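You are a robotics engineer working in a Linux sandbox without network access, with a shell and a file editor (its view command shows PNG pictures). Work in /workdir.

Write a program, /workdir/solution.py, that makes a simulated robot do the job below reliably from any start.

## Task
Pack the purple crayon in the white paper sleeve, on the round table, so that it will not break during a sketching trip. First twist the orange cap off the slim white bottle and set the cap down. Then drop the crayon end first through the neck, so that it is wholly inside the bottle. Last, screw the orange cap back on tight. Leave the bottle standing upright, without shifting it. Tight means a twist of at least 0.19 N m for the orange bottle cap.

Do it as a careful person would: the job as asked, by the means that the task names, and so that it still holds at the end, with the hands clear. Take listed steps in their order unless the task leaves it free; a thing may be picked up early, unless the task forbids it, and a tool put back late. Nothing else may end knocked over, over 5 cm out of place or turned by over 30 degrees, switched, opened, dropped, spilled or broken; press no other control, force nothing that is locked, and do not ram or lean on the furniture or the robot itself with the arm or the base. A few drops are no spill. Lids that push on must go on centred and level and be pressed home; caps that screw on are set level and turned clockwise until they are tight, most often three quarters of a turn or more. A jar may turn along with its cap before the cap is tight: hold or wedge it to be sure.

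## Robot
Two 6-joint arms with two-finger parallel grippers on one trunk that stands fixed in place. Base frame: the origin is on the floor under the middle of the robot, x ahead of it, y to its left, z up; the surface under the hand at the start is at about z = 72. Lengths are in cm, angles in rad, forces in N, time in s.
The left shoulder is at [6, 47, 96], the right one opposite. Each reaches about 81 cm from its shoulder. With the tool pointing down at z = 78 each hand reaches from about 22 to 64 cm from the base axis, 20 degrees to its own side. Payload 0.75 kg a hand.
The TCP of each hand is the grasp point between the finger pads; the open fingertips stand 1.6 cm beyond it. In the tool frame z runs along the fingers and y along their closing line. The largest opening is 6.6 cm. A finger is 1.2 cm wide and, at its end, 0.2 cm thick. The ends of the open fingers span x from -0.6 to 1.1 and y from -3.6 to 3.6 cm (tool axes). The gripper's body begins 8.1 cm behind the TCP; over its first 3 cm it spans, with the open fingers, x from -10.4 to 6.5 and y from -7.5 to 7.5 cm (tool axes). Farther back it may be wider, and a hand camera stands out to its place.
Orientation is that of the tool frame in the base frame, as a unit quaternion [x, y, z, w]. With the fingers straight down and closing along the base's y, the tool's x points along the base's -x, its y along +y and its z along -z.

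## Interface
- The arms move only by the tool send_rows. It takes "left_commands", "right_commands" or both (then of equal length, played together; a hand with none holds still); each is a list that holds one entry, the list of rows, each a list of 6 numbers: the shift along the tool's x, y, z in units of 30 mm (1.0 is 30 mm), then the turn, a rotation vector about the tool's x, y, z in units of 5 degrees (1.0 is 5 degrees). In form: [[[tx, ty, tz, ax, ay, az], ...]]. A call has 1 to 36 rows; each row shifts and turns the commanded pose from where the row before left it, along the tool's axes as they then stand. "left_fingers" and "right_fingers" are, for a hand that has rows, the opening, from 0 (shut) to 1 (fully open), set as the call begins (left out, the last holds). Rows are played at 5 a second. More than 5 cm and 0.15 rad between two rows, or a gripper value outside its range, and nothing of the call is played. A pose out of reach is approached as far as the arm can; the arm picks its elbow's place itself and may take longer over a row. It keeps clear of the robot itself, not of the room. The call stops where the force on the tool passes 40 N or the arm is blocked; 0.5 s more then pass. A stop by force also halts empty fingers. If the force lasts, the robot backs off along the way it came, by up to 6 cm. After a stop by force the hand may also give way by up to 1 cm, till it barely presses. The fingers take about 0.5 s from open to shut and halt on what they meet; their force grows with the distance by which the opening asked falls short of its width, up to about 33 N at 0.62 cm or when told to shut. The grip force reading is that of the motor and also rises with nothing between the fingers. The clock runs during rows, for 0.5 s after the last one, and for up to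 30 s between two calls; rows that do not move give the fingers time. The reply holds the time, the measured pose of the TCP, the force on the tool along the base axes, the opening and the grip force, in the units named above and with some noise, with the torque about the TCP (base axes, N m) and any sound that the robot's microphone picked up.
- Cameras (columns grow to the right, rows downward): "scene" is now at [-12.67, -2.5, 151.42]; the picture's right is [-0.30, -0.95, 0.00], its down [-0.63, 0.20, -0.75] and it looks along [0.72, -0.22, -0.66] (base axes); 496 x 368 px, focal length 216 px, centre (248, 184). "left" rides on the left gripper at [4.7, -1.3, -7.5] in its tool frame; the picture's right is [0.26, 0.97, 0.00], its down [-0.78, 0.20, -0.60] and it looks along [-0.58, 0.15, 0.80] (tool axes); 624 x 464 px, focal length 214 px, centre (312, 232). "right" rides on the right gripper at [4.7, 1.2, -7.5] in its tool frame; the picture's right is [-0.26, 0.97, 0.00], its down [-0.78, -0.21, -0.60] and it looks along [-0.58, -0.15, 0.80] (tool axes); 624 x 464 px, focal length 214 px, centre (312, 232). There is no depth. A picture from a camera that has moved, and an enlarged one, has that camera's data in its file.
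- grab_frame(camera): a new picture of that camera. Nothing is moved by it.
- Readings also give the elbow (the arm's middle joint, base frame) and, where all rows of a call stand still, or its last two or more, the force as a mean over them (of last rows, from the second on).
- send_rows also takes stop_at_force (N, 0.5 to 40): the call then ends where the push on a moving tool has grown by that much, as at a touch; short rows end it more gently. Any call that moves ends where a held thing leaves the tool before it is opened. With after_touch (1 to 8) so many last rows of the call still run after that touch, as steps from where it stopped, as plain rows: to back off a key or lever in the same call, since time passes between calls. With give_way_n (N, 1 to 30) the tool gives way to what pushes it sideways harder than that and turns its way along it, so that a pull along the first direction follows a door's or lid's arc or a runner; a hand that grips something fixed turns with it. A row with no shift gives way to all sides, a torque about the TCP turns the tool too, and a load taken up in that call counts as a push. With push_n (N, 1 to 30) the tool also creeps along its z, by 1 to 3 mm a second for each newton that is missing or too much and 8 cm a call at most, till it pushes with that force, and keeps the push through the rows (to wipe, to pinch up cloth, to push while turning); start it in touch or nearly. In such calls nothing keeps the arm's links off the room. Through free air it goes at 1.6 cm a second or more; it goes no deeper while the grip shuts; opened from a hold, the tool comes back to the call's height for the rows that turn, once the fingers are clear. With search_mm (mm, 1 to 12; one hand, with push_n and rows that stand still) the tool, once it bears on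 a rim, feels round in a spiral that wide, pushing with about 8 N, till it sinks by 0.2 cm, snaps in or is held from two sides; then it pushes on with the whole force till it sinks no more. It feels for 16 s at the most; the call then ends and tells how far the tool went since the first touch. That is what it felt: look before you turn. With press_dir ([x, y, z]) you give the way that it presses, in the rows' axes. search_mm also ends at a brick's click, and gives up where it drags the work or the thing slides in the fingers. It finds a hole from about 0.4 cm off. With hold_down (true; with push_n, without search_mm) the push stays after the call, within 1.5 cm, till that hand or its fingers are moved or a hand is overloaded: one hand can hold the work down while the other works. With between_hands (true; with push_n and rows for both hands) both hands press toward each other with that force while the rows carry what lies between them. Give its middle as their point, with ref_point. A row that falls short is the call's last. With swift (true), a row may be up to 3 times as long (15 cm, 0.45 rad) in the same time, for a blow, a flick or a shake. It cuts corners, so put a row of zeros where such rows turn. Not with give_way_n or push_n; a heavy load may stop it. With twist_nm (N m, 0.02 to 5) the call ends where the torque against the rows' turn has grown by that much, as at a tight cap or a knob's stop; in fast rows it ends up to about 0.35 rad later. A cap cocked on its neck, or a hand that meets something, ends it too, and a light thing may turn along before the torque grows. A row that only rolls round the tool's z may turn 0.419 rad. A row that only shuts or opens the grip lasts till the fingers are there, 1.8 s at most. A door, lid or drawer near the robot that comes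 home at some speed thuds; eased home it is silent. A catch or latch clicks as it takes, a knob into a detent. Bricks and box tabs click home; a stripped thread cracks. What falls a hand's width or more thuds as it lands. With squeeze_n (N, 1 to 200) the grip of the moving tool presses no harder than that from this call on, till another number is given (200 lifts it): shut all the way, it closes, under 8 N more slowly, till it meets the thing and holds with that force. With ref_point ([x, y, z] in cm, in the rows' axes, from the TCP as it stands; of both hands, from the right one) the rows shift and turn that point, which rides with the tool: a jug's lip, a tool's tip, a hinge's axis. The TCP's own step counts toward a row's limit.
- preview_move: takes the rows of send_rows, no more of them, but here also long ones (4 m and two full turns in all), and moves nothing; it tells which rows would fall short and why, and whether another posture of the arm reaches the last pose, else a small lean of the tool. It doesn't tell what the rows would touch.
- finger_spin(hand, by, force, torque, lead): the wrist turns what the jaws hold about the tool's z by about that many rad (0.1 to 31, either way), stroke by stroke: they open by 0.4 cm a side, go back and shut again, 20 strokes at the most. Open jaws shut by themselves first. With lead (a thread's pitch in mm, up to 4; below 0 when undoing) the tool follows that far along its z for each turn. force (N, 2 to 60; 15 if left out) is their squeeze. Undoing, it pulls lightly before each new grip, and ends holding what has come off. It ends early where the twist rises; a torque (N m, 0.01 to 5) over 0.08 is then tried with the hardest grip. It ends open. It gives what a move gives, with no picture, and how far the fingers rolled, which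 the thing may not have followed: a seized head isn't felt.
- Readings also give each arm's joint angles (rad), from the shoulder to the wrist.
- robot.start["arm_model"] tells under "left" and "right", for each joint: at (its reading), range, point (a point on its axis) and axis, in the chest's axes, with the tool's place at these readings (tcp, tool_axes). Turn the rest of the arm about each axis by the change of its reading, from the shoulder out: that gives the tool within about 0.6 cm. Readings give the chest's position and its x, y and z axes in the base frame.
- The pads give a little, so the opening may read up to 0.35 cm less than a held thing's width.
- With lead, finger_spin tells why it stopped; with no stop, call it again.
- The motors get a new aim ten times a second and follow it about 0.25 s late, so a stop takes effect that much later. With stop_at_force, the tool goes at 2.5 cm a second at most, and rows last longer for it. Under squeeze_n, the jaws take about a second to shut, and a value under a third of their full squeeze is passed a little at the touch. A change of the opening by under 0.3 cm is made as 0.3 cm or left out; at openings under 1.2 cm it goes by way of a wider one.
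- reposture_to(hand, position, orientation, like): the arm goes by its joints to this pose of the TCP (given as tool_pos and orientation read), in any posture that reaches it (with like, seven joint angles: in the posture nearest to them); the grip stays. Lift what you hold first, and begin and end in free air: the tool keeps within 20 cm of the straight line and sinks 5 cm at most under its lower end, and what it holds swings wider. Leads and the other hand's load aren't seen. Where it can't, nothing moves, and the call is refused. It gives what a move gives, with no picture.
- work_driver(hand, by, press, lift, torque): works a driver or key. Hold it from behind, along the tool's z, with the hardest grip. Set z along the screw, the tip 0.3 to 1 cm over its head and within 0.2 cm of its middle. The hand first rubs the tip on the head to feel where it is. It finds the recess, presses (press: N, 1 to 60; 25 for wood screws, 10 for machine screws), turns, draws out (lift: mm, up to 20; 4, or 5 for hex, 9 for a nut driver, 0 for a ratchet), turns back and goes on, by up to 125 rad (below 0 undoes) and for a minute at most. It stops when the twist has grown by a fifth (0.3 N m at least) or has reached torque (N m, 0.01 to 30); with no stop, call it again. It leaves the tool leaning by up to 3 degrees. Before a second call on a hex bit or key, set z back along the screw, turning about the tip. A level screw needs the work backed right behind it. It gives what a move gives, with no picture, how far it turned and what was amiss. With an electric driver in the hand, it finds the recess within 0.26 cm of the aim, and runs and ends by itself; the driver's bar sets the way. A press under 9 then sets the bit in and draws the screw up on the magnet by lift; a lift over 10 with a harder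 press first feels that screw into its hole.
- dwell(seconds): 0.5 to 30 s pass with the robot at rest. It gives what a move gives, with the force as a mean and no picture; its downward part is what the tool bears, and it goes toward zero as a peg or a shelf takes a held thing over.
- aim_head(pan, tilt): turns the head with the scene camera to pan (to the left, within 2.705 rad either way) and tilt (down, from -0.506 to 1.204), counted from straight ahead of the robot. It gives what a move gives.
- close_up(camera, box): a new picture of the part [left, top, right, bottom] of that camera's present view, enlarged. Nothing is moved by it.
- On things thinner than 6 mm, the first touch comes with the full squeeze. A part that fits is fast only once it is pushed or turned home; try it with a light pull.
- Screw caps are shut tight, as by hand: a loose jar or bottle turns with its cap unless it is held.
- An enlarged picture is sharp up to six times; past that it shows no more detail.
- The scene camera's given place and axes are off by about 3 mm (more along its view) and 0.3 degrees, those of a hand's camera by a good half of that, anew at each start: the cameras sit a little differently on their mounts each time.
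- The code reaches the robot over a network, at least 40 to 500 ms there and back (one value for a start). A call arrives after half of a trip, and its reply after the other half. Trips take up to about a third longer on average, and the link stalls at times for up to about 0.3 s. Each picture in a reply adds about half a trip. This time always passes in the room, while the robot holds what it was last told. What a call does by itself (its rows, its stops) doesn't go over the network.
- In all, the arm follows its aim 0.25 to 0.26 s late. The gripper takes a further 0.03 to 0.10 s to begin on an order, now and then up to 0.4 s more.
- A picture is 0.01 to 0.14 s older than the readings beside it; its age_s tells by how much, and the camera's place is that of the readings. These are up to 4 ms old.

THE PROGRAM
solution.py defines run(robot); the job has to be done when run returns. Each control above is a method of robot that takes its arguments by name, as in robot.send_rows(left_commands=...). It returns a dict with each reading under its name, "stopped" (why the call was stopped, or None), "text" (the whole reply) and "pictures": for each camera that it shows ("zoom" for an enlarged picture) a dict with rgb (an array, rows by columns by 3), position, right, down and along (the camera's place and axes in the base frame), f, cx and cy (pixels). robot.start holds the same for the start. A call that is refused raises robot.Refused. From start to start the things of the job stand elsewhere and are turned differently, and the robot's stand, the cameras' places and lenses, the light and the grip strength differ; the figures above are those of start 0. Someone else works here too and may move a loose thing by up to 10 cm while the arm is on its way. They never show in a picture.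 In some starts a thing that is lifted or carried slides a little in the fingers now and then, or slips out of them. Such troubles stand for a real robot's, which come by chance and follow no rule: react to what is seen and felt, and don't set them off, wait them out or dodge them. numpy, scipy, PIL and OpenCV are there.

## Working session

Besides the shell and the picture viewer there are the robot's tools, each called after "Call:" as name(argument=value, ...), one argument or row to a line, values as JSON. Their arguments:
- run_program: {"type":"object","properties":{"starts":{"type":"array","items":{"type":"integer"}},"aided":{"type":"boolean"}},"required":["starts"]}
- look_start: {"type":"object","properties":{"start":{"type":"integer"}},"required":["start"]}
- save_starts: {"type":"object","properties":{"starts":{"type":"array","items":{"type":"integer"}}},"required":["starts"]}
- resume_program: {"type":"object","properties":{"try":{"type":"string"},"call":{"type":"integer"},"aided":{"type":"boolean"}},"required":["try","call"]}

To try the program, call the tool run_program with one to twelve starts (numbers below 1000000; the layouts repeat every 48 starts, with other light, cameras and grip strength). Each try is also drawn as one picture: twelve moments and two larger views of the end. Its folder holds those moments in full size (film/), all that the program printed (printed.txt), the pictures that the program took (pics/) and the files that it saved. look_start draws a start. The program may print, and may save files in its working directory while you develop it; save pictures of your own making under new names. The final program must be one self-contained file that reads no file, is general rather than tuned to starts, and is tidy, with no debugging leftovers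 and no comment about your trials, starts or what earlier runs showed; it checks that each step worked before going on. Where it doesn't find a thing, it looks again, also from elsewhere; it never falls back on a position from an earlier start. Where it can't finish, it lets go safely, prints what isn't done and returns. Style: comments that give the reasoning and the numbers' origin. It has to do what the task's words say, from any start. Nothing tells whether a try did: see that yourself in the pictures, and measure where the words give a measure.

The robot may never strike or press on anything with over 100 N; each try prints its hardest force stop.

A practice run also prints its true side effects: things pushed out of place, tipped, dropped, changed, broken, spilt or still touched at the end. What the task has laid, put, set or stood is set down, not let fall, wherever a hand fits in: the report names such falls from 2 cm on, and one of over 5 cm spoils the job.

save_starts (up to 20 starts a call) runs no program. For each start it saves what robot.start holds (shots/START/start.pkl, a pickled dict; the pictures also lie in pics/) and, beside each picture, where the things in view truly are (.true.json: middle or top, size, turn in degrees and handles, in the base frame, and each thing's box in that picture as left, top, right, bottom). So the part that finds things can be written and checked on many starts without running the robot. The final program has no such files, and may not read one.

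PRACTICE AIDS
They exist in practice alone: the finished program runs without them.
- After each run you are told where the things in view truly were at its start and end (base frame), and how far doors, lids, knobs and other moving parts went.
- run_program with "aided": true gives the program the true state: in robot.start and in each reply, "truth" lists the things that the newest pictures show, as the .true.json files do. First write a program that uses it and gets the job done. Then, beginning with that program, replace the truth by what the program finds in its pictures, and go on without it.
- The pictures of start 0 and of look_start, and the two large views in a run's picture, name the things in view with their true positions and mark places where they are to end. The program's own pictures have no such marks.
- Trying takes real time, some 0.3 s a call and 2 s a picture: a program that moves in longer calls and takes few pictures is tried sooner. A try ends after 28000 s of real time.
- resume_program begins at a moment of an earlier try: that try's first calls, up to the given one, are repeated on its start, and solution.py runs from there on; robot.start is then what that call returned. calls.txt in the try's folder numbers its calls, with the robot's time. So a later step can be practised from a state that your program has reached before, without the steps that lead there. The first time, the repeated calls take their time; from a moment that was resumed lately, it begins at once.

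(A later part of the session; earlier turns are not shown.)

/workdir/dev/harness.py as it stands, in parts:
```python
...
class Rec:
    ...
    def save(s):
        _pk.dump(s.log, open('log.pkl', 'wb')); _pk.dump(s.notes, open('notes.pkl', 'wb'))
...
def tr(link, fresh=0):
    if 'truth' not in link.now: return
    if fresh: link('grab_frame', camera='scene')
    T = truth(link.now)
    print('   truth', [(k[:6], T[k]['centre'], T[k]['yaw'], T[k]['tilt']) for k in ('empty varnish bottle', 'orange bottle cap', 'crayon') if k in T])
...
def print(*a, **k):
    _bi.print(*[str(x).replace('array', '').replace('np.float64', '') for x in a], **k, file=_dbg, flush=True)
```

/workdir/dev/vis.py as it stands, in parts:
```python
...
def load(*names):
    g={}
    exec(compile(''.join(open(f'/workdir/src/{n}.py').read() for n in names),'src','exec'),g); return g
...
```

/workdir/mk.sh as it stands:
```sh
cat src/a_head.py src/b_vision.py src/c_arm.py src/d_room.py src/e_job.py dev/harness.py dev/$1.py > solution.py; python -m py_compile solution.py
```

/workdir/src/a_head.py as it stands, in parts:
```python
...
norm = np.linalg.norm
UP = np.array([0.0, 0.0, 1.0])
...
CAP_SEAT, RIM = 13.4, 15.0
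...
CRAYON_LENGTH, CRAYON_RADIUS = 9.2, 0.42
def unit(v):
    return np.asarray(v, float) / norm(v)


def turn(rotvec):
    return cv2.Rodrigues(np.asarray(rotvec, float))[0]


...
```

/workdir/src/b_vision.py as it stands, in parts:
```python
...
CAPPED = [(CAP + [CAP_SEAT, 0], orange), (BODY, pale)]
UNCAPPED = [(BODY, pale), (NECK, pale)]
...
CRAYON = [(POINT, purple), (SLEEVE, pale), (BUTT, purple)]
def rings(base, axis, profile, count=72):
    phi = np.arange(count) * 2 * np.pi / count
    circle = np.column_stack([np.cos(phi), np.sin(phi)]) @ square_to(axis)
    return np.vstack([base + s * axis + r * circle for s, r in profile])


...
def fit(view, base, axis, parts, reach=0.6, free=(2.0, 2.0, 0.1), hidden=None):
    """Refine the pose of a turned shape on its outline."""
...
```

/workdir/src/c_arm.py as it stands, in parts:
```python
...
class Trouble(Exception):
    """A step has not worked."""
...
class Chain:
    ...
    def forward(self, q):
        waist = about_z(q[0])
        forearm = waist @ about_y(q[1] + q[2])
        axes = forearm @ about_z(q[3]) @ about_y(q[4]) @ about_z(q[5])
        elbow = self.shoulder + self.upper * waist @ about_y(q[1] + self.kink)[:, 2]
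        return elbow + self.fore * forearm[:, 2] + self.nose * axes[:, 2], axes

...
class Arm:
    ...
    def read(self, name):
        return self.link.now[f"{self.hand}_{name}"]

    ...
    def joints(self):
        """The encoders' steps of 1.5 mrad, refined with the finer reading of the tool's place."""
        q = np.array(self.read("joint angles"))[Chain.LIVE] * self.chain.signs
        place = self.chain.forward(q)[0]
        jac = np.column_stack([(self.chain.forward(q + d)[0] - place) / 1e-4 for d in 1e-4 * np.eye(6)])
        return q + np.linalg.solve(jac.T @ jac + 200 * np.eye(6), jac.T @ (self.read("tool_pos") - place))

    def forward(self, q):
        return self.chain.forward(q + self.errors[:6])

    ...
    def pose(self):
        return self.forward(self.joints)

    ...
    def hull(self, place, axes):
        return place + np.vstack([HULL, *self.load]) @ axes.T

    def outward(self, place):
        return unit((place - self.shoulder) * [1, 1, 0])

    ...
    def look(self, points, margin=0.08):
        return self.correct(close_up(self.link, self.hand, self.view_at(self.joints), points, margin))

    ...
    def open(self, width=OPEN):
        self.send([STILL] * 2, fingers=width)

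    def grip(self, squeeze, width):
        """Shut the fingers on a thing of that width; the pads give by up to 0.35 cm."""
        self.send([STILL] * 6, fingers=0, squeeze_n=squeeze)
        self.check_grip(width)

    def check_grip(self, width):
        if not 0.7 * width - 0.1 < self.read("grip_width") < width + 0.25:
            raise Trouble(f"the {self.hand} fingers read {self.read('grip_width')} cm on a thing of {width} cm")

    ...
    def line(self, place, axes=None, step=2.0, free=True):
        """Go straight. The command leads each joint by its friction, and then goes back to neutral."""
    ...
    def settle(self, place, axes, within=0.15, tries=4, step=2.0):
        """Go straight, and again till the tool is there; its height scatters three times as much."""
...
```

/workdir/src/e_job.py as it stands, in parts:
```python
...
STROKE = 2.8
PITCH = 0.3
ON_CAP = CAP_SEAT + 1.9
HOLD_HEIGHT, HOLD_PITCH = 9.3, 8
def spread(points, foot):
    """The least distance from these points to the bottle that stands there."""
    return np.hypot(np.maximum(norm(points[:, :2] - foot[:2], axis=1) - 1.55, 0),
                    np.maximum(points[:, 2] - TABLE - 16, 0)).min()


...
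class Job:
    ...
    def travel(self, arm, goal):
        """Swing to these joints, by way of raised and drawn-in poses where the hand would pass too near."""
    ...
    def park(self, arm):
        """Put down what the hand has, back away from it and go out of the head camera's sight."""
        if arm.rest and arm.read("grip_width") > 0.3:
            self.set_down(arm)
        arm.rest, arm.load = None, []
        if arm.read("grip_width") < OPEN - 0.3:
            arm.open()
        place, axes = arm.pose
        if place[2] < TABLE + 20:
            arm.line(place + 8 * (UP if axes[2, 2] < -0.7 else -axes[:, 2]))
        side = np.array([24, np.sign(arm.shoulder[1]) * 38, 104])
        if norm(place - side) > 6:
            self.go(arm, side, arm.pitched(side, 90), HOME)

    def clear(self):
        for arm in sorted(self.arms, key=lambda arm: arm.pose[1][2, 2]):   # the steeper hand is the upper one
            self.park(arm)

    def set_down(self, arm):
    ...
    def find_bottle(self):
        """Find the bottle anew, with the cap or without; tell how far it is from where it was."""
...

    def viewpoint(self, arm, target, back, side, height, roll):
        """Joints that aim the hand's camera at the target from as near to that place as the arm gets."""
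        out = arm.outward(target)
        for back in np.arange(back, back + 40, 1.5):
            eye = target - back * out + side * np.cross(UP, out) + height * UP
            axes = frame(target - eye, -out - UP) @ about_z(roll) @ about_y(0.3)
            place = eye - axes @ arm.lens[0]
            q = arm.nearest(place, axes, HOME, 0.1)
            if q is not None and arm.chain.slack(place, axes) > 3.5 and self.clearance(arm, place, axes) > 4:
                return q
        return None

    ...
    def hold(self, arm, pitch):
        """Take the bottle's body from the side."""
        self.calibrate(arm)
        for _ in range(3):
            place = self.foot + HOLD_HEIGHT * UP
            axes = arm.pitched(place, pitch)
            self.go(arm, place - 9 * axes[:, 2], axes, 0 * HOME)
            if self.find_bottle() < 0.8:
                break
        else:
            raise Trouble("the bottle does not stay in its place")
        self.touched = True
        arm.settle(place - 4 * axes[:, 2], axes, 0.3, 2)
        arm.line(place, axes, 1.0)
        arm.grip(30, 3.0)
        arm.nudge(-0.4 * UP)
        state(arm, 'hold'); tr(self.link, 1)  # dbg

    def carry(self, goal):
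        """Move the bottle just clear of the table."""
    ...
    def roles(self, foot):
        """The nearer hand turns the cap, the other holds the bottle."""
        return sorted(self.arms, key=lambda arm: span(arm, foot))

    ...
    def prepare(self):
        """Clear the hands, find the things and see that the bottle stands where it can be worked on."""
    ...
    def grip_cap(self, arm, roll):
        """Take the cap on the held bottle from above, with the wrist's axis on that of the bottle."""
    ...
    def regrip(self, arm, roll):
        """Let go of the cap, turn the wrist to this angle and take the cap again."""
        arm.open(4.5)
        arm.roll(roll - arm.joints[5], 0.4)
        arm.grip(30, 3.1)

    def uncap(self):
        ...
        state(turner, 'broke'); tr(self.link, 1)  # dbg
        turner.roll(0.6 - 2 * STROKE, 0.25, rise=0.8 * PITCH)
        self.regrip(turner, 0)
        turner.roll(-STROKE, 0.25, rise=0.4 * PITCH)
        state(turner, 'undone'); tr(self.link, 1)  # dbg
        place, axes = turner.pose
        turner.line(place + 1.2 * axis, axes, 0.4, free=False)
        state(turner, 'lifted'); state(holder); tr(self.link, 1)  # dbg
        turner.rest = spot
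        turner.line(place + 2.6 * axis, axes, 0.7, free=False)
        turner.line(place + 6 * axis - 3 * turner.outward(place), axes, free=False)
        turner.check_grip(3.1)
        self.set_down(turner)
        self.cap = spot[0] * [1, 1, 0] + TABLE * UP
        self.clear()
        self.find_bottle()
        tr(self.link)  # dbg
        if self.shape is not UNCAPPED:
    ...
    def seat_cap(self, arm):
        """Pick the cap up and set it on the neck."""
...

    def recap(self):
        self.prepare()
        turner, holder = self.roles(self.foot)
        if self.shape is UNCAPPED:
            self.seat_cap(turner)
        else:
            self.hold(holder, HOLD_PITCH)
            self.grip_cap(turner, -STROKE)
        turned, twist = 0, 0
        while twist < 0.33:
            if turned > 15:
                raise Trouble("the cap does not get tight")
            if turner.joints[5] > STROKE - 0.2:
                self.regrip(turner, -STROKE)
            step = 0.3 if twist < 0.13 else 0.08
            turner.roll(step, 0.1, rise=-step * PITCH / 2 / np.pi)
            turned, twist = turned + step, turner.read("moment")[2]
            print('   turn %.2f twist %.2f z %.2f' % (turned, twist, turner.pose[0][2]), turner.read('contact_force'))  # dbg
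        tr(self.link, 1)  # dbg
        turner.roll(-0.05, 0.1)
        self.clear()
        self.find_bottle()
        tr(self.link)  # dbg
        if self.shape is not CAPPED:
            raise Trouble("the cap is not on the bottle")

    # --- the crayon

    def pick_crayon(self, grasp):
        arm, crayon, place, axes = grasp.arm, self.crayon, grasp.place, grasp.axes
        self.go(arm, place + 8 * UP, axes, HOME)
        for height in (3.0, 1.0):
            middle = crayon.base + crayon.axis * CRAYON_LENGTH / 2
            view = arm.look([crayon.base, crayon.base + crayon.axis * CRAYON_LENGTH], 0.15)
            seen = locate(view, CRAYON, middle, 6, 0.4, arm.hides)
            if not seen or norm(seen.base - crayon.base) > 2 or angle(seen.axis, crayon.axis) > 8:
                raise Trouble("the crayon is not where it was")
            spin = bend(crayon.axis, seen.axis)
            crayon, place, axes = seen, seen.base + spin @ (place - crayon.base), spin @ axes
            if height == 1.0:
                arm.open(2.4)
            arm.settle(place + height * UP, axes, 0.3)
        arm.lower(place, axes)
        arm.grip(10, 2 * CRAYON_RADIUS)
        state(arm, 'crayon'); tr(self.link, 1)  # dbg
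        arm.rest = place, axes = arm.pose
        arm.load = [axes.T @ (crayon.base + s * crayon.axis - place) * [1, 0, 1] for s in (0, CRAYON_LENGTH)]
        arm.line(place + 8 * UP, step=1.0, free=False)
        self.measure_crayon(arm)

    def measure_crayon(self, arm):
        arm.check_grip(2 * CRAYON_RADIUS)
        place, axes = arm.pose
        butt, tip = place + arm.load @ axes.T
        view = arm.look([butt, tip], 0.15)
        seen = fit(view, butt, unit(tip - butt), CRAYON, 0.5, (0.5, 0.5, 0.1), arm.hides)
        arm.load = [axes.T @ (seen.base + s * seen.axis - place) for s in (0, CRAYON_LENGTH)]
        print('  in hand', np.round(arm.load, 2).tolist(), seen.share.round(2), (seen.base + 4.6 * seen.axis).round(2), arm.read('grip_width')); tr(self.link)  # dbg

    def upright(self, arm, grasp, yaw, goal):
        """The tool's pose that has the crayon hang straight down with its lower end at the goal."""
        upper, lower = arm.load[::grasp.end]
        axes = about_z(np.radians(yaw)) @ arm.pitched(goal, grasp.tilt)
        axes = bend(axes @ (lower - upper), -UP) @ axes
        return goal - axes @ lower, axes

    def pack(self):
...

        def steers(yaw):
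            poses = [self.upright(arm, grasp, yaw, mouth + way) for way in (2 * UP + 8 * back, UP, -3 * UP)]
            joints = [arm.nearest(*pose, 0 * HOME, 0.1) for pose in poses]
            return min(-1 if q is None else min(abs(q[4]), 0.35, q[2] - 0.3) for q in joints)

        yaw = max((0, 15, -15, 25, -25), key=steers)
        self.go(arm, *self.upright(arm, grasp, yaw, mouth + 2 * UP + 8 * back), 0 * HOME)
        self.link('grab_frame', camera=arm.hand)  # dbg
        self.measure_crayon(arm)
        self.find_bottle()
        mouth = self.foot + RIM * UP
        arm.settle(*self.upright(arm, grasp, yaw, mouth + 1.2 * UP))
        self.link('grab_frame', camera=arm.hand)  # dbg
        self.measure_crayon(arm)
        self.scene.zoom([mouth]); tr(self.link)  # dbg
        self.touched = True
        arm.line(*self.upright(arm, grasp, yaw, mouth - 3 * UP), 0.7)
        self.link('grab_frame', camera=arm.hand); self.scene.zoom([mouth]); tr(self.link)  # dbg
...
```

```bash
cd /workdir && for s in 13 2; do grep -v "locate\|sight\|travel" runs/022_start$s/dbg.txt | cut -c1-200; done
```

```text
  see 2 (([0.  , 0.01, 0.02]), ([ 0.1, -0.1, -0. ]), ([0.96, 0.89]))
    settle right [-0.02 -0.05  0.31] [ 0.14 -0.11  0.31]
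  see 2 (([ 0.02, -0.  , -0.03]), ([-0., -0.,  0.]), ([0.91, 0.88]))
    settle right [-0.05 -0.02 -0.07] [0.08 0.09 0.05]
#26 cap right t 39.3 pos [ 41.68 -10.81  87.24] F [5.9, 5.8, 2.0] M [-0.21, 0.37, -0.01] w 2.93 32.6 q [0.778, 0.618, 0.0, 1.281, 0.031, 1.244, 2.798]
   truth [('empty ', [41.5, -10.8, 79.5], -142.0, 0), ('orange', [41.5, -10.8, 86.6], -142.0, 0), ('crayon', [48.8, 3.0, 72.4], -17.0, 0)]
#27 pushed 15 right t 41.2 pos [ 42.07 -10.25  87.21] F [9.7, 10.8, 19.1] M [-0.4, 0.52, 0.06] w 2.93 32.8 q [0.78, 0.616, 0.0, 1.286, 0.037, 1.204, 2.798]
   truth [('empty ', [41.8, -10.4, 79.5], -141.0, 2), ('orange', [41.9, -10.2, 86.6], -141.0, 2), ('crayon', [48.8, 3.0, 72.4], -17.0, 0)]
#29 turn right t 43.7 pos [ 42.13 -10.15  87.21] F [8.9, 9.2, 19.8] M [-0.3, 0.58, 0.01] w 2.93 32.8 q [0.78, 0.614, 0.0, 1.29, 0.037, 1.194, 2.595]
   truth [('empty ', [42.0, -10.4, 79.5], -130.0, 2), ('orange', [42.0, -10.1, 86.6], -130.0, 2), ('crayon', [48.8, 3.0, 72.4], -17.0, 0)]
#31 turn right t 46.2 pos [ 42.13 -10.09  87.21] F [-0.5, -0.5, 15.0] M [0.31, -0.11, 0.02] w 2.93 32.5 q [0.78, 0.611, 0.0, 1.293, 0.038, 1.187, 2.381]
   truth [('empty ', [42.2, -10.3, 79.5], -118.0, 3), ('orange', [42.0, -10.0, 86.6], -118.0, 3), ('crayon', [48.8, 3.0, 72.4], -17.0, 0)]
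#33 turn right t 48.6 pos [ 42.09 -10.    87.2 ] F [1.1, 0.7, 19.1] M [-0.18, 0.3, 0.02] w 2.93 33.1 q [0.782, 0.611, 0.0, 1.293, 0.04, 1.183, 2.171]
   truth [('empty ', [42.3, -10.2, 79.5], -106.0, 3), ('orange', [42.0, -9.9, 86.6], -106.0, 3), ('crayon', [48.8, 3.0, 72.4], -17.0, 0)]
#35 turn right t 51.1 pos [42.1  -9.93 87.22] F [0.7, 2.0, 18.5] M [0.06, -0.05, 0.0] w 2.93 33.2 q [0.782, 0.611, 0.0, 1.293, 0.044, 1.182, 1.96]
   truth [('empty ', [42.3, -10.0, 79.5], -94.0, 3), ('orange', [42.0, -9.8, 86.6], -94.0, 4), ('crayon', [48.8, 3.0, 72.4], -17.0, 0)]
#37 pushed 30 right t 53.6 pos [42.5  -9.66 87.12] F [4.2, 4.5, 33.7] M [-0.54, 0.8, 0.07] w 2.98 33.2 q [0.78, 0.611, 0.0, 1.3, 0.038, 1.148, 1.958]
   truth [('empty ', [42.6, -9.8, 79.5], -93.0, 3), ('orange', [42.4, -9.5, 86.6], -93.0, 3), ('crayon', [48.8, 3.0, 72.4], -17.0, 0)]
#39 turn right t 56.1 pos [42.63 -9.46 87.07] F [3.3, 3.4, 35.6] M [-0.55, 0.57, 0.03] w 3.0 32.9 q [0.782, 0.611, 0.0, 1.302, 0.04, 1.133, 1.752]
   truth [('empty ', [42.8, -9.6, 79.5], -81.0, 3), ('orange', [42.5, -9.3, 86.6], -81.0, 3), ('crayon', [48.8, 3.0, 72.4], -17.0, 0)]
#41 turn right t 58.7 pos [42.84 -9.53 86.87] F [-0.6, -1.0, 35.2] M [-0.48, 0.53, -0.04] w 2.98 33.3 q [0.78, 0.611, 0.0, 1.309, 0.03, 1.119, 1.548]
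   truth [('empty ', [43.0, -9.5, 79.5], -69.0, 2), ('orange', [42.8, -9.4, 86.6], -69.0, 2), ('crayon', [48.8, 3.0, 72.4], -17.0, 0)]
#43 turn right t 61.1 pos [43.   -9.41 86.8 ] F [-5.1, -4.1, 35.4] M [-0.2, 0.17, -0.07] w 2.98 33.6 q [0.778, 0.613, 0.0, 1.309, 0.035, 1.107, 1.333]
   truth [('empty ', [43.1, -9.3, 79.5], -56.0, 1), ('orange', [42.9, -9.3, 86.6], -56.0, 2), ('crayon', [48.8, 3.0, 72.4], -17.0, 0)]
#45 turn right t 63.6 pos [43.19 -9.29 86.74] F [-3.7, -4.4, 36.8] M [-0.02, -0.14, -0.12] w 2.98 33.0 q [0.778, 0.613, 0.0, 1.312, 0.031, 1.093, 1.127]
   truth [('empty ', [43.2, -9.2, 79.5], -44.0, 1), ('orange', [43.1, -9.2, 86.6], -44.0, 1), ('crayon', [48.8, 3.0, 72.4], -17.0, 0)]
  see 2 (([0.13, 0.05, 0.08]), ([-0.1, -0. , -0. ]), ([0.93, 0.82]))
    settle right [-0.05  0.04 -0.17] [-0.23  0.23 -0.03]
  see 2 (([-0.03, -0.03,  0.  ]), ([-0.,  0., -0.]), ([0.83, 0.78]))
    settle right [0.14 0.03 0.04] [-0.06 -0.01 -0.01]
#26 cap right t 31.7 pos [ 41.09 -22.72  87.45] F [-3.2, -1.7, 0.3] M [0.13, -0.38, 0.02] w 2.92 33.5 q [0.599, 0.377, 0.0, 1.689, 0.01, 1.065, 2.8]
   truth [('empty ', [41.5, -22.6, 79.5], 176.0, 0), ('orange', [41.5, -22.7, 86.6], 176.0, 0), ('crayon', [36.6, 10.5, 72.4], 81.0, 0)]
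#27 pushed 15 right t 33.3 pos [ 41.72 -22.16  87.37] F [9.2, 5.7, 21.8] M [-0.4, 0.63, 0.05] w 2.92 32.6 q [0.599, 0.377, 0.0, 1.693, 0.016, 1.018, 2.8]
   truth [('empty ', [42.0, -22.2, 79.5], 176.0, 1), ('orange', [42.1, -22.0, 86.6], 176.0, 1), ('crayon', [36.6, 10.5, 72.4], 81.0, 0)]
#29 turn right t 35.2 pos [ 41.75 -22.11  87.37] F [8.4, 6.8, 19.9] M [-0.13, 0.51, -0.07] w 2.92 33.3 q [0.6, 0.377, 0.0, 1.695, 0.016, 1.012, 2.59]
   truth [('empty ', [42.2, -22.2, 79.5], -172.0, 1), ('orange', [42.2, -22.0, 86.6], -172.0, 1), ('crayon', [36.6, 10.5, 72.4], 81.0, 0)]
#31 turn right t 37.1 pos [ 41.74 -22.07  87.37] F [9.5, 6.8, 20.4] M [-0.14, 0.56, 0.01] w 2.92 32.9 q [0.6, 0.374, 0.0, 1.7, 0.017, 1.004, 2.382]
   truth [('empty ', [42.3, -22.2, 79.5], -160.0, 2), ('orange', [42.2, -22.0, 86.6], -160.0, 2), ('crayon', [36.6, 10.5, 72.4], 81.0, 0)]
#33 turn right t 39.0 pos [ 41.71 -22.08  87.38] F [-0.2, -0.1, 20.0] M [-0.15, 0.6, -0.04] w 2.92 33.1 q [0.6, 0.374, 0.0, 1.7, 0.017, 1.005, 2.176]
   truth [('empty ', [42.4, -22.1, 79.5], -148.0, 2), ('orange', [42.2, -22.0, 86.6], -148.0, 2), ('crayon', [36.6, 10.5, 72.4], 81.0, 0)]
#35 turn right t 40.9 pos [ 41.69 -22.01  87.35] F [-1.3, 1.1, 19.3] M [0.16, 0.15, -0.03] w 2.92 33.2 q [0.602, 0.374, 0.0, 1.7, 0.017, 1.004, 1.969]
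   truth [('empty ', [42.5, -22.0, 79.5], -136.0, 2), ('orange', [42.3, -21.9, 86.6], -136.0, 2), ('crayon', [36.6, 10.5, 72.4], 81.0, 0)]
#37 pushed 30 right t 42.8 pos [ 42.16 -21.74  87.23] F [-0.6, -0.2, 35.2] M [-0.44, 0.93, -0.04] w 2.96 33.4 q [0.602, 0.375, 0.0, 1.703, 0.016, 0.97, 1.967]
   truth [('empty ', [42.7, -21.8, 79.5], -136.0, 1), ('orange', [42.7, -21.6, 86.6], -136.0, 1), ('crayon', [36.6, 10.5, 72.4], 81.0, 0)]
#39 turn right t 44.7 pos [ 42.27 -21.65  87.19] F [-6.4, -3.2, 35.1] M [-0.16, 0.63, -0.08] w 2.99 32.9 q [0.6, 0.375, 0.0, 1.705, 0.017, 0.96, 1.759]
   truth [('empty ', [43.0, -21.7, 79.5], -124.0, 1), ('orange', [42.9, -21.6, 86.6], -124.0, 1), ('crayon', [36.6, 10.5, 72.4], 81.0, 0)]
#41 turn right t 46.6 pos [ 42.42 -21.63  87.14] F [-1.4, -2.4, 37.2] M [-0.21, 0.48, -0.11] w 2.99 33.0 q [0.6, 0.375, 0.0, 1.707, 0.014, 0.949, 1.548]
   truth [('empty ', [43.2, -21.6, 79.5], -111.0, 1), ('orange', [43.1, -21.5, 86.6], -111.0, 1), ('crayon', [36.6, 10.5, 72.4], 81.0, 0)]
#43 turn right t 48.5 pos [ 42.44 -21.64  87.1 ] F [-1.3, -0.4, 38.7] M [-0.49, 0.71, -0.1] w 2.99 33.2 q [0.6, 0.377, 0.0, 1.709, 0.012, 0.948, 1.342]
   truth [('empty ', [43.3, -21.5, 79.5], -99.0, 1), ('orange', [43.1, -21.5, 86.6], -99.0, 1), ('crayon', [36.6, 10.5, 72.4], 81.0, 0)]
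#45 turn right t 50.4 pos [ 42.53 -21.62  87.04] F [1.8, 2.0, 39.9] M [-0.56, 0.66, -0.14] w 2.99 33.0 q [0.599, 0.377, 0.0, 1.709, 0.014, 0.941, 1.126]
   truth [('empty ', [43.3, -21.4, 79.5], -86.0, 1), ('orange', [43.3, -21.5, 86.6], -86.0, 2), ('crayon', [36.6, 10.5, 72.4], 81.0, 0)]
```

```bash
cd /workdir && cp -r src old/src3 && python - <<'E'
import re
p='src/e_job.py'; s=open(p).read()
def rep(a,b):
    global s
    assert s.count(a)==1,(s.count(a),a)
    s=s.replace(a,b)
rep('''        if arm.rest and arm.read("grip_width") > 0.3:
            self.set_down(arm)
''','''        if arm.rest and arm.read("grip_width") > 0.3:
            if arm.load and spread(arm.hull(*arm.pose), self.foot) < 2:
                arm.line(arm.pose[0] + 5 * UP, step=0.7, free=False)
            self.set_down(arm)
''')
rep('''    def viewpoint(self, arm, target, back, side, height, roll):
        """Joints that aim the hand's camera at the target from as near to that place as the arm gets."""
        out = arm.outward(target)
        for back in np.arange(back, back + 40, 1.5):''','''    def viewpoint(self, arm, target, back, side, height, roll, leeway=40):
        """Joints that aim the hand's camera at the target from that place, or by the leeway farther back."""
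        out = arm.outward(target)
        for back in np.arange(back, back + leeway, 1.5):''')
rep('''        self.touched = True
        arm.settle(place - 4 * axes[:, 2], axes, 0.3, 2)
        arm.line(place, axes, 1.0)
        arm.grip(30, 3.0)
''','''        arm.settle(place - 4 * axes[:, 2], axes, 0.3, 2)
        arm.line(place, axes, 1.0)
        arm.grip(30, 3.0)
        self.touched = True
''')
rep('''        turner.rest = spot
''','''        turner.rest, turner.load = spot, [np.array([0, 0, ON_CAP - CAP_SEAT])]
''')
a=s.index('    def recap(self):'); b=s.index('    # --- the crayon')
s=s[:a]+'''    def tighten(self, arm):
        """Turn the cap clockwise; tell after how many rad it was tight, or None if it never was."""
        turned, twists = 0.0, [0.0]
        while twists[-1] < 0.38 and np.sum(np.array(twists) > 0.28) < 5:
            if turned > 9:
                return None
            if arm.joints[5] > STROKE - 0.2:
                self.regrip(arm, -STROKE)
            step = 0.3 if twists[-1] < 0.15 else 0.08
            arm.roll(step, 0.1, rise=-step * PITCH / 2 / np.pi)
            turned += step
            twists.append(arm.read("moment")[2])
            print('   turn %.2f twist %.2f z %.2f' % (turned, twists[-1], arm.pose[0][2]), arm.read('contact_force'))  # dbg
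        tr(self.link, 1)  # dbg
        arm.roll(-0.05, 0.1)
        return turned

    def recap(self):
        self.prepare()
        turner, holder = self.roles(self.foot)
        fresh = self.shape is UNCAPPED
        if fresh:
            self.seat_cap(turner)
        else:
            self.hold(holder, HOLD_PITCH)
            self.grip_cap(turner, -STROKE)
        turned = self.tighten(turner)
        if turned is None or fresh and turned < 3.3:
            self.uncap()
            raise Trouble("the cap has not run down its thread")
        self.clear()
        self.find_bottle()
        tr(self.link)  # dbg
        if self.shape is not CAPPED:
            raise Trouble("the cap is not on the bottle")

    def put_back(self):
        self.clear()
        self.find_bottle()
        if norm(self.foot - self.home) > 0.6:
            self.carry(self.home)
        tr(self.link)  # dbg
        if norm(self.foot - self.home) > 0.6:
            raise Trouble("the bottle is not yet in its place")

'''+s[b:]
a=s.index('    def measure_crayon'); b=s.index('    def upright')
s=s[:a]+'''    def measure_crayon(self, arm, end):
        """See how the crayon lies in the fingers now; tell how far its leading end has slid."""
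        arm.check_grip(2 * CRAYON_RADIUS)
        place, axes = arm.pose
        butt, tip = place + arm.load @ axes.T
        view = arm.look([butt, tip], 0.2)
        fits = []
        for slide, swivel in product((0, 1, -1, 2, -2), (0, 0.25, -0.25)):
            spin = turn(swivel * axes[:, 1])
            axis = spin @ unit(tip - butt)
            seen = fit(view, place + spin @ (butt - place) + slide * axis, axis, CRAYON, 0.5, (0.5, 0.5, 0.1), arm.hides)
            if seen and seen.share[1 - end] > 0.5:
                fits.append(seen)
                if seen.share[1 - end] > 0.7:
                    break
        if not fits:
            raise Trouble("the crayon is not to be seen in the fingers")
        seen = max(fits, key=lambda seen: seen.share[1 - end])
        before, arm.load = arm.load, [axes.T @ (seen.base + s * seen.axis - place) for s in (0, CRAYON_LENGTH)]
        print('  in hand', slide, swivel, np.round(arm.load, 2).tolist(), seen.share.round(2), (seen.base + 4.6 * seen.axis).round(2), arm.read('grip_width')); tr(self.link)  # dbg
        return norm(arm.load[end > 0] - before[end > 0])

'''+s[b:]
rep("        self.measure_crayon(arm)\n\n    def measure","        self.measure_crayon(arm, grasp.end)\n\n    def measure")
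a=s.index("        self.link('grab_frame', camera=arm.hand)  # dbg\n        self.measure_crayon(arm)\n        self.find_bottle()")
s=s[:a]+'''        self.measure_crayon(arm, grasp.end)
        for _ in range(4):
            view = arm.look(rings(self.foot, UP, [(8, 1.5), (RIM, 1.5)], 8), 0.1)
            seen = fit(view, self.foot, UP, UNCAPPED, 0.5, (0.3, 0.15, 0.01), arm.hides)
            print('  neck', seen and ((seen.base + RIM * seen.axis - self.foot - RIM * UP).round(2), seen.share.round(2)))  # dbg
            if (not seen or seen.share.mean() < 0.5) and self.find_bottle() > 1:
                raise Trouble("the bottle has been moved")
            mouth = self.foot + RIM * UP
            miss = arm.settle(*self.upright(arm, grasp, yaw, mouth + 1.2 * UP))
            if self.measure_crayon(arm, grasp.end) + miss < 0.45:
                break
        else:
            raise Trouble("the crayon does not come to rest over the neck")
        self.touched = True
        arm.line(*self.upright(arm, grasp, yaw, mouth - 3 * UP), 0.7)
        self.link('grab_frame', camera=arm.hand); tr(self.link)  # dbg
        arm.check_grip(2 * CRAYON_RADIUS)
        arm.rest = None
        arm.open(3)
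        self.packed = True
        self.clear()
        self.find_bottle()
        self.look_in()

    def look_in(self):
        arm, mouth = self.roles(self.foot)[0], self.foot + RIM * UP
        for roll in (2.6, -2.6, 1.5):
            q = self.viewpoint(arm, mouth, 0, 0, 16, roll, 1)
            if q is not None:
                self.travel(arm, q)
                arm.settle(*arm.forward(q), 0.3, 2)
                view = arm.look([mouth], 0.05)
                print('  look in', roll, view.eye - mouth); tr(self.link)  # dbg
                return


def attempt(step, tries=5):
    for _ in range(tries):
        try:
            step()
            return True
        except Trouble as trouble:
            print(f"{step.__name__}: {trouble}")
    return False


def run(robot):
    job = Job(robot)
    left = [(job.uncap, "take the cap off"), (job.pack, "drop the crayon in"), (job.recap, "screw the cap on tight")]
    while left and attempt(left[0][0]):
        print('== done', left[0][1])  # dbg
        left.pop(0)
    if job.home is not None and not attempt(job.put_back):
        left.append((job.put_back, "leave the bottle standing in its place"))
    if not attempt(job.clear):
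        left.append((job.clear, "take the hands away"))
    print("Not done: " + "; ".join(name for _, name in left) if left else "The crayon is packed and the cap is tight.")
'''
open(p,'w').write(s)
E
cat > dev/full.py <<'E'

_run = run
def run(robot):
    robot=Rec(robot)
    try: _run(robot)
    finally: robot.save()
E
sh mk.sh full
```

```text
(no output)
```

Call:
run_program(
  starts=[0,1,3,6],
  aided=true,
)

```text
start 0: the program ran to its end; ended at 335 s after 248 calls; force stops 3, the hardest at 40 N; side effects: varnish bottle is still touched; varnish bottle/cap is still touched; picture: runs/023_start0/film.png
truly, at the start (base frame, cm): empty varnish bottle middle [54.2, -12.2, 79.5], turned -52.0 degrees; crayon middle [39.4, 1.5, 72.4], turned 23.0 degrees; orange bottle cap middle [54.2, -12.2, 86.6], turned -52.0 degrees; white bottle cap middle [30.0, -40.0, 73.1], turned -135.0 degrees
truly, at the end (base frame, cm): empty varnish bottle middle [41.3, -15.6, 79.7], turned -42.0 degrees; crayon middle [41.4, -15.6, 77.2], turned 78.0 degrees; orange bottle cap middle [39.2, -23.7, 88.5], turned 64.0 degrees; white bottle cap middle [30.0, -40.0, 73.1], turned -135.0 degrees; dark putty eraser middle [69.0, -2.8, 72.9]; linseed oil bottle middle [72.8, -12.8, 79.1], turned -170.0 degrees; paint tube middle [54.6, -48.5, 72.7], turned 130.0 degrees; narrow white paintbrush middle [62.2, 11.1, 79.2], turned -157.0 degrees; black round paintbrush middle [67.0, 8.5, 84.4], turned -153.0 degrees; paint tube middle [56.2, -50.3, 72.7], turned 130.0 degrees; wide white paintbrush middle [65.2, 11.2, 79.3], turned -138.0 degrees; red brush pot middle [63.2, 12.6, 77.0], turned -135.0 degrees; fine round paintbrush middle [67.3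, 9.6, 83.2], turned -130.0 degrees; charcoal box middle [74.1, -29.5, 73.0], turned -123.0 degrees; brown round paintbrush middle [67.7, 9.9, 82.8], turned -130.0 degrees; water tub middle [39.7, -59.0, 78.2], turned -153.0 degrees
truly, parts that move: charcoal box tray slides from 0 (shut) to 82 (open) mm: 0 at the start, 0 to 0 on the way, 0 at the end

start 1: the program ran to its end; ended at 358 s after 236 calls; force stops 0; side effects: none; picture: runs/023_start1/film.png
truly, at the start (base frame, cm): empty varnish bottle middle [38.5, -16.3, 79.5], turned 172.0 degrees; crayon middle [53.0, -12.5, 72.4], turned -70.0 degrees; orange bottle cap middle [38.5, -16.3, 86.6], turned 172.0 degrees; white bottle cap middle [33.5, -43.6, 73.1], turned -135.0 degrees; water tub middle [43.3, -62.5, 78.2], turned -153.0 degrees; narrow white paintbrush middle [65.7, 7.6, 79.2], turned -157.0 degrees; paint tube middle [58.1, -52.1, 72.7], turned 130.0 degrees
truly, at the end (base frame, cm): empty varnish bottle middle [38.6, -16.6, 79.5], turned 163.0 degrees; crayon middle [38.9, -16.5, 77.0], turned 5.0 degrees; orange bottle cap middle [38.6, -16.6, 86.6], turned 19.0 degrees; white bottle cap middle [33.5, -43.6, 73.1], turned -135.0 degrees; water tub middle [43.3, -62.5, 78.2], turned -153.0 degrees
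truly, parts that move: charcoal box tray slides from 0 (shut) to 82 (open) mm: 0 at the start, 0 to 0 on the way, 0 at the end

start 3: the program ran to its end; ended at 329 s after 218 calls; force stops 0; side effects: none; picture: runs/023_start3/film.png
truly, at the start (base frame, cm): empty varnish bottle middle [58.6, -25.4, 79.5], turned -101.0 degrees; crayon middle [49.1, 6.8, 72.4], turned -151.0 degrees; orange bottle cap middle [58.6, -25.4, 86.6], turned -101.0 degrees; white bottle cap middle [33.5, -43.6, 73.1], turned -135.0 degrees; water tub middle [43.3, -62.5, 78.2], turned -153.0 degrees
truly, at the end (base frame, cm): empty varnish bottle middle [58.7, -25.3, 79.5], turned -103.0 degrees; crayon middle [58.6, -25.2, 77.0], turned 99.0 degrees; white bottle cap middle [33.5, -43.6, 73.1], turned -135.0 degrees; water tub middle [43.3, -62.5, 78.2], turned -153.0 degrees; orange bottle cap middle [58.7, -25.3, 86.6], turned 119.0 degrees
truly, parts that move: charcoal box tray slides from 0 (shut) to 82 (open) mm: 0 at the start, 0 to 0 on the way, 0 at the end

start 6: the program ran to its end; ended at 313 s after 231 calls; force stops 0; side effects: none; picture: runs/023_start6/film.png
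truly, at the start (base frame, cm): empty varnish bottle middle [55.2, -7.2, 79.5], turned 153.0 degrees; crayon middle [52.0, -0.9, 72.4], turned 68.0 degrees; orange bottle cap middle [55.2, -7.2, 86.6], turned 153.0 degrees; white bottle cap middle [30.0, -40.0, 73.1], turned -135.0 degrees
truly, at the end (base frame, cm): empty varnish bottle middle [55.5, -7.2, 79.5], turned 159.0 degrees; crayon middle [55.4, -7.1, 77.0], turned 13.0 degrees; white bottle cap middle [30.0, -40.0, 73.1], turned -135.0 degrees; water tub middle [39.7, -59.0, 78.2], turned -153.0 degrees
```

```bash
cd /workdir; cat > dev/brief.sh <<'E'
#!/bin/sh
grep -v "locate\|  sight\|travel\|  settle\|   turn\|  lower" runs/$1/dbg.txt | cut -c1-${2:-200}
E
chmod +x dev/brief.sh; dev/brief.sh 023_start0
```

```text
#29 hold right t 35.4 pos [ 53.73 -11.95  81.4 ] F [-3.9, -2.3, 4.5] M [-0.26, 0.33, -0.04] w 2.74 33.5 q [0.63, 0.794, 0.0, 1.843, -0.003, -0.813, 0.073]
   truth [('empty ', [54.2, -12.1, 79.6], -52.0, 1), ('orange', [54.1, -12.0, 86.7], -52.0, 1), ('crayon', [39.4, 1.5, 72.4], 23.0, 0)]
#35 carried right t 43.5 pos [ 49.02 -11.72  81.3 ] F [-2.2, -1.8, 2.1] M [0.07, -0.14, -0.02] w 2.74 32.9 q [0.684, 0.759, 0.0, 1.991, -0.002, -0.953, 0.072]
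   truth [('empty ', [49.5, -11.8, 79.5], -49.0, 1), ('orange', [49.5, -11.8, 86.6], -49.0, 1), ('crayon', [39.4, 1.5, 72.4], 23.0, 0)]
#66 hold left t 83.7 pos [ 49.14 -11.85  81.76] F [-13.3, 14.1, 8.0] M [-0.07, -0.01, 0.09] w 2.63 32.8 q [0.918, 1.154, 0.0, 1.077, 0.042, -0.517, 0.035]
   truth [('empty ', [49.4, -11.9, 79.7], -53.0, 0), ('orange', [49.4, -11.9, 86.8], -53.0, 0), ('crayon', [39.4, 1.5, 72.4], 23.0, 0)]
  see 2 (([-0.06, -0.03,  0.14]), ([ 0.1, -0. , -0. ]), ([0.88, 0.42]))
  see 2 (([ 0.08, -0.06, -0.01]), ([-0.3,  0.1, -0. ]), ([0.91, 0.54]))
#73 cap right t 92.6 pos [ 49.1  -11.77  87.47] F [8.8, 6.9, 2.1] M [-0.21, 0.31, -0.01] w 2.98 33.3 q [0.684, 0.819, 0.0, 0.909, -0.002, 1.396, 2.798]
   truth [('empty ', [49.5, -11.9, 79.6], -53.0, 0), ('orange', [49.5, -11.9, 86.7], -53.0, 0), ('crayon', [39.4, 1.5, 72.4], 23.0, 0)]
#78 broke right t 99.0 pos [ 49.   -11.84  87.49] F [-20.6, -15.4, 0.1] M [0.47, -0.3, -0.1] w 2.98 33.4 q [0.684, 0.813, 0.0, 0.918, -0.002, 1.395, 2.211]
   truth [('empty ', [49.4, -12.0, 79.6], -53.0, 1), ('orange', [49.4, -11.9, 86.7], -20.0, 1), ('crayon', [39.4, 1.5, 72.4], 23.0, 0)]
#84 undone right t 113.5 pos [ 49.06 -11.87  87.92] F [-14.6, -11.2, -4.2] M [0.26, -0.33, -0.02] w 2.98 33.0 q [0.684, 0.813, 0.0, 0.904, -0.005, 1.41, -2.8]
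   truth [('empty ', [49.4, -12.0, 79.5], -53.0, 0), ('orange', [49.4, -12.0, 87.0], 67.0, 0), ('crayon', [39.4, 1.5, 72.4], 23.0, 0)]
#86 lifted right t 115.5 pos [ 49.   -11.95  88.64] F [3.1, 3.9, -1.2] M [-0.11, 0.25, -0.03] w 2.98 32.5 q [0.684, 0.813, 0.0, 0.88, -0.005, 1.445, -2.8]
#86  left t 115.5 pos [ 49.14 -11.92  81.6 ] F [-0.8, 0.9, 1.6] M [0.05, 0.0, -0.01] w 2.63 33.6 q [0.918, 1.161, 0.0, 1.07, 0.04, -0.518, 0.033]
   truth [('empty ', [49.4, -12.0, 79.5], -53.0, 0), ('orange', [49.3, -12.1, 87.8], 67.0, 0), ('crayon', [39.4, 1.5, 72.4], 23.0, 0)]
  #94 send_rows stopped in row 5 (right hand): the force on the tool passed its limit at 40 N (the readings are from after the stop); the commanded pose is now the measured one ['stops so far: 1, the 
uncap: the right arm was stopped: stopped in row 5 (right hand): the force on the tool passed its limit at 40 N (the readings are from after the stop); the commanded pose is now the measured one
  #95 send_rows None ['stops so far: 1, the hardest at 40 N']
  #96 send_rows None ['stops so far: 1, the hardest at 40 N']
  #97 send_rows None ['stops so far: 1, the hardest at 40 N']
  #98 send_rows None ['stops so far: 1, the hardest at 40 N']
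  #99 send_rows None ['stops so far: 1, the hardest at 40 N']
  #100 send_rows None ['stops so far: 1, the hardest at 40 N']
  #101 reposture_to None ['stops so far: 1, the hardest at 40 N']
  #102 send_rows None ['stops so far: 1, the hardest at 40 N']
  #103 send_rows None ['stops so far: 1, the hardest at 40 N']
  #104 reposture_to None ['stops so far: 1, the hardest at 40 N']
  #105 reposture_to None ['stops so far: 1, the hardest at 40 N']
== done take the cap off
grasp left 0.125 22 1 9.125064739350112
  #112 reposture_to None ['stops so far: 1, the hardest at 40 N']
  #114 send_rows None ['stops so far: 1, the hardest at 40 N']
pack: the crayon is not where it was
  #116 send_rows None ['stops so far: 1, the hardest at 40 N']
  #117 reposture_to None ['stops so far: 1, the hardest at 40 N']
  #121 reposture_to None ['stops so far: 1, the hardest at 40 N']
  #122 reposture_to None ['stops so far: 1, the hardest at 40 N']
  #124 send_rows None ['stops so far: 1, the hardest at 40 N']
  #125 send_rows None ['stops so far: 1, the hardest at 40 N']
  #126 send_rows None ['stops so far: 1, the hardest at 40 N']
  #127 send_rows None ['stops so far: 1, the hardest at 40 N']
  #128 send_rows None ['stops so far: 1, the hardest at 40 N']
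#128 hold right t 173.0 pos [ 49.   -11.72  81.23] F [-5.1, -3.3, 5.9] M [-0.24, 0.34, -0.08] w 2.8 33.1 q [0.684, 0.667, 0.0, 1.972, -0.005, -0.644, 0.075]
   truth [('empty ', [49.5, -11.8, 79.6], -53.0, 1), ('orange', [39.3, -23.5, 73.2], 64.0, 0), ('crayon', [46.9, -6.8, 72.4], 21.0, 140)]
  #130 send_rows None ['stops so far: 1, the hardest at 40 N']
  #131 send_rows None ['stops so far: 1, the hardest at 40 N']
  #132 send_rows None ['stops so far: 1, the hardest at 40 N']
  #133 send_rows None ['stops so far: 1, the hardest at 40 N']
#134 carried right t 181.8 pos [ 40.37 -15.46  81.11] F [-2.8, -4.4, 3.5] M [0.38, -0.32, 0.07] w 2.76 31.2 q [0.74, 0.569, 0.0, 2.327, -0.003, -0.929, 0.075]
   truth [('empty ', [40.7, -15.6, 79.5], -46.0, 2), ('orange', [39.3, -23.5, 73.2], 64.0, 0), ('crayon', [46.9, -6.8, 72.4], 21.0, 140)]
  #135 send_rows None ['stops so far: 1, the hardest at 40 N']
  #136 send_rows None ['stops so far: 1, the hardest at 40 N']
  #137 send_rows None ['stops so far: 1, the hardest at 40 N']
  #138 reposture_to None ['stops so far: 1, the hardest at 40 N']
  #139 reposture_to None ['stops so far: 1, the hardest at 40 N']
  #140 reposture_to None ['stops so far: 1, the hardest at 40 N']
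grasp right 1.5213013 14 1 2.362155040331664
  #144 reposture_to None ['stops so far: 1, the hardest at 40 N']
  #145 reposture_to None ['stops so far: 1, the hardest at 40 N']
  #147 send_rows None ['stops so far: 1, the hardest at 40 N']
  #149 send_rows None ['stops so far: 1, the hardest at 40 N']
  #150 send_rows None ['stops so far: 1, the hardest at 40 N']
  #151 send_rows None ['stops so far: 1, the hardest at 40 N']
  #152 send_rows None ['stops so far: 1, the hardest at 40 N']
  #153 send_rows None ['stops so far: 1, the hardest at 40 N']
#153 crayon right t 208.6 pos [46.47 -6.59 73.67] F [-4.8, -6.9, 5.5] M [0.01, 0.08, -0.03] w 0.71 15.3 q [0.822, 0.92, 0.0, 1.232, -0.166, 0.747, -2.494]
   truth [('empty ', [40.5, -15.9, 79.5], -46.0, 0), ('orange', [39.3, -23.5, 73.2], 64.0, 0), ('crayon', [46.9, -6.8, 72.4], 20.0, 145)]
  #155 send_rows None ['stops so far: 1, the hardest at 40 N']
  in hand 0 0 [[-4.91, -0.0, 0.06], [3.97, -0.05, 2.48]] [0.86 0.67 0.  ] [46.21 -6.73 79.81] 0.71
   truth [('empty ', [40.5, -15.9, 79.5], -46.0, 0), ('orange', [39.3, -23.5, 73.2], 64.0, 0), ('crayon', [46.7, -6.8, 79.9], 20.0, 145)]
  #157 reposture_to None ['stops so far: 1, the hardest at 40 N']
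  #158 reposture_to None ['stops so far: 1, the hardest at 40 N']
  #159 reposture_to None ['stops so far: 1, the hardest at 40 N']
  in hand 0 0.25 [[-5.19, 0.24, 1.31], [4.0, 0.06, 1.62]] [0.75 0.   0.  ] [ 34.49 -20.55  94.16] 0.7
   truth [('empty ', [40.5, -15.9, 79.5], -46.0, 0), ('orange', [39.3, -23.5, 73.2], 64.0, 0), ('crayon', [34.9, -20.8, 93.9], -114.0, 90)]
  neck (([-0.14, -0.06, -0.06]), ([0.84, 0.18]))
  #162 send_rows None ['stops so far: 1, the hardest at 40 N']
  in hand 0 0 [[-4.99, 0.01, 1.43], [4.19, 0.09, 2.12]] [0.72 0.95 0.  ] [ 40.4  -15.64  92.37] 0.7
   truth [('empty ', [40.5, -15.9, 79.5], -46.0, 0), ('orange', [39.3, -23.5, 73.2], 64.0, 0), ('crayon', [40.6, -16.0, 92.3], 43.0, 86)]
  neck (([ 0.08, -0.08,  0.01]), ([0.  , 0.29]))
  #166 send_rows None ['stops so far: 1, the hardest at 40 N']
  in hand 0 -0.25 [[-4.71, 0.15, 0.16], [4.14, 0.03, 2.69]] [0.72 0.8  0.  ] [ 39.98 -15.87  92.68] 0.7
   truth [('empty ', [40.5, -15.9, 79.5], -46.0, 0), ('orange', [39.3, -23.5, 73.2], 64.0, 0), ('crayon', [40.4, -16.0, 92.7], 35.0, 86)]
  neck (([ 0.12, -0.05,  0.  ]), ([0.  , 0.17]))
  #170 send_rows None ['stops so far: 1, the hardest at 40 N']
  in hand 0 0 [[-4.7, 0.31, 0.26], [4.09, -0.04, 2.96]] [0.76 0.23 0.  ] [ 40.25 -15.51  92.67] 0.7
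   truth [('empty ', [40.5, -15.9, 79.5], -46.0, 0), ('orange', [39.3, -23.5, 73.2], 64.0, 0), ('crayon', [40.6, -15.8, 92.7], -140.0, 91)]
  #172 send_rows None ['stops so far: 1, the hardest at 40 N']
   truth [('empty ', [40.5, -15.9, 79.5], -46.0, 0), ('orange', [39.3, -23.5, 73.2], 64.0, 0), ('crayon', [40.5, -16.1, 88.4], -157.0, 93)]
  #174 send_rows None ['heard: thud', 'stops so far: 1, the hardest at 40 N']
  #175 send_rows None ['stops so far: 1, the hardest at 40 N']
  #176 send_rows None ['stops so far: 1, the hardest at 40 N']
  #177 reposture_to None ['stops so far: 1, the hardest at 40 N']
  #178 reposture_to None ['stops so far: 1, the hardest at 40 N']
  #180 reposture_to None ['stops so far: 1, the hardest at 40 N']
  #181 send_rows None ['stops so far: 1, the hardest at 40 N']
  look in 2.6 [-0.18  0.19 15.84]
   truth [('empty ', [40.5, -15.9, 79.5], -46.0, 0), ('orange', [39.3, -23.5, 73.2], 64.0, 0), ('crayon', [40.5, -16.0, 77.0], 76.0, 94)]
== done drop the crayon in
  #183 reposture_to None ['stops so far: 1, the hardest at 40 N']
  #188 reposture_to None ['stops so far: 1, the hardest at 40 N']
  #189 reposture_to None ['stops so far: 1, the hardest at 40 N']
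  #191 send_rows None ['stops so far: 1, the hardest at 40 N']
  #192 send_rows None ['stops so far: 1, the hardest at 40 N']
  #193 send_rows None ['stops so far: 1, the hardest at 40 N']
  #194 send_rows None ['stops so far: 1, the hardest at 40 N']
#194 hold left t 256.2 pos [ 40.14 -15.76  81.55] F [-7.7, 12.4, 6.4] M [0.06, 0.05, 0.0] w 2.62 32.2 q [1.052, 1.112, 0.0, 1.18, 0.045, -0.574, 0.033]
   truth [('empty ', [40.5, -15.9, 79.5], -46.0, 0), ('orange', [39.3, -23.5, 73.2], 64.0, 0), ('crayon', [40.5, -16.1, 77.0], 76.0, 94)]
  #196 reposture_to None ['stops so far: 1, the hardest at 40 N']
  #198 send_rows stopped in row 6 (right hand): the force on the tool passed its limit at 40 N (the readings are from after the stop) (hand on the other arm); the commanded pose is now the measured on
recap: the right arm was stopped: stopped in row 6 (right hand): the force on the tool passed its limit at 40 N (the readings are from after the stop) (hand on the other arm); the commanded pose is no
  #199 send_rows None ['stops so far: 2, the hardest at 40 N']
  #200 reposture_to None ['stops so far: 2, the hardest at 40 N']
  #201 send_rows None ['stops so far: 2, the hardest at 40 N']
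  #202 send_rows None ['stops so far: 2, the hardest at 40 N']
  #203 reposture_to None ['stops so far: 2, the hardest at 40 N']
  #204 reposture_to None ['stops so far: 2, the hardest at 40 N']
  #209 reposture_to None ['stops so far: 2, the hardest at 40 N']
  #210 reposture_to None ['stops so far: 2, the hardest at 40 N']
  #212 send_rows None ['stops so far: 2, the hardest at 40 N']
  #213 send_rows None ['stops so far: 2, the hardest at 40 N']
  #214 send_rows None ['stops so far: 2, the hardest at 40 N']
  #215 send_rows None ['stops so far: 2, the hardest at 40 N']
#215 hold left t 286.2 pos [ 40.66 -15.41  81.52] F [-5.3, 8.8, 5.9] M [0.42, 0.13, -0.07] w 2.62 33.2 q [1.044, 1.112, 0.0, 1.183, 0.044, -0.579, 0.033]
   truth [('empty ', [41.0, -15.6, 79.6], -43.0, 1), ('orange', [39.3, -23.5, 73.2], 64.0, 0), ('crayon', [41.1, -15.5, 77.0], 79.0, 92)]
  #217 reposture_to None ['stops so far: 2, the hardest at 40 N']
  #219 send_rows stopped in row 6 (right hand): the force on the tool passed its limit at 40 N (the readings are from after the stop) (hand on the other arm); the commanded pose is now the measured on
recap: the right arm was stopped: stopped in row 6 (right hand): the force on the tool passed its limit at 40 N (the readings are from after the stop) (hand on the other arm); the commanded pose is no
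  #220 send_rows None ['stops so far: 3, the hardest at 40 N']
  #221 reposture_to None ['stops so far: 3, the hardest at 40 N']
  #222 send_rows None ['stops so far: 3, the hardest at 40 N']
  #223 send_rows None ['stops so far: 3, the hardest at 40 N']
  #224 reposture_to None ['stops so far: 3, the hardest at 40 N']
  #225 reposture_to None ['stops so far: 3, the hardest at 40 N']
  #230 reposture_to None ['stops so far: 3, the hardest at 40 N']
  #231 reposture_to None ['stops so far: 3, the hardest at 40 N']
  #233 send_rows None ['stops so far: 3, the hardest at 40 N']
  #234 send_rows None ['stops so far: 3, the hardest at 40 N']
  #235 send_rows None ['stops so far: 3, the hardest at 40 N']
  #236 send_rows None ['stops so far: 3, the hardest at 40 N']
  #237 send_rows None ['stops so far: 3, the hardest at 40 N']
#237 hold left t 317.9 pos [ 40.89 -15.41  81.71] F [-8.5, 13.5, 9.4] M [0.38, 0.22, -0.03] w 2.62 33.0 q [1.04, 1.112, 0.0, 1.178, 0.045, -0.578, 0.033]
   truth [('empty ', [41.3, -15.6, 79.7], -42.0, 1), ('orange', [39.3, -23.5, 73.2], 64.0, 0), ('crayon', [41.3, -15.5, 77.2], 78.0, 91)]
  #239 reposture_to None ['stops so far: 3, the hardest at 40 N']
  #241 send_rows None ['stops so far: 3, the hardest at 40 N']
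  #243 send_rows None ['stops so far: 3, the hardest at 40 N']
  #244 send_rows None ['stops so far: 3, the hardest at 40 N']
#244 cap picked right t 326.8 pos [ 38.85 -23.48  73.63] F [-2.3, -2.1, 0.4] M [0.11, -0.06, -0.05] w 2.98 33.1 q [0.62, 0.609, 0.0, 1.866, -0.003, 0.656, -2.8]
   truth [('empty ', [41.3, -15.6, 79.8], -42.0, 1), ('orange', [39.4, -23.6, 73.3], 64.0, 1), ('crayon', [41.4, -15.6, 77.2], 77.0, 91)]
  #246 send_rows None ['stops so far: 3, the hardest at 40 N']
recap: the right arm has no free way
  #247 send_rows None ['stops so far: 3, the hardest at 40 N']
recap: the right arm has no free way
  #248 send_rows None ['stops so far: 3, the hardest at 40 N']
recap: the right arm has no free way
put_back: the right arm has no free way
put_back: the right arm has no free way
put_back: the right arm has no free way
put_back: the right arm has no free way
put_back: the right arm has no free way
clear: the right arm has no free way
clear: the right arm has no free way
clear: the right arm has no free way
clear: the right arm has no free way
clear: the right arm has no free way
Not done: screw the cap on tight; leave the bottle standing in its place; take the hands away
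```

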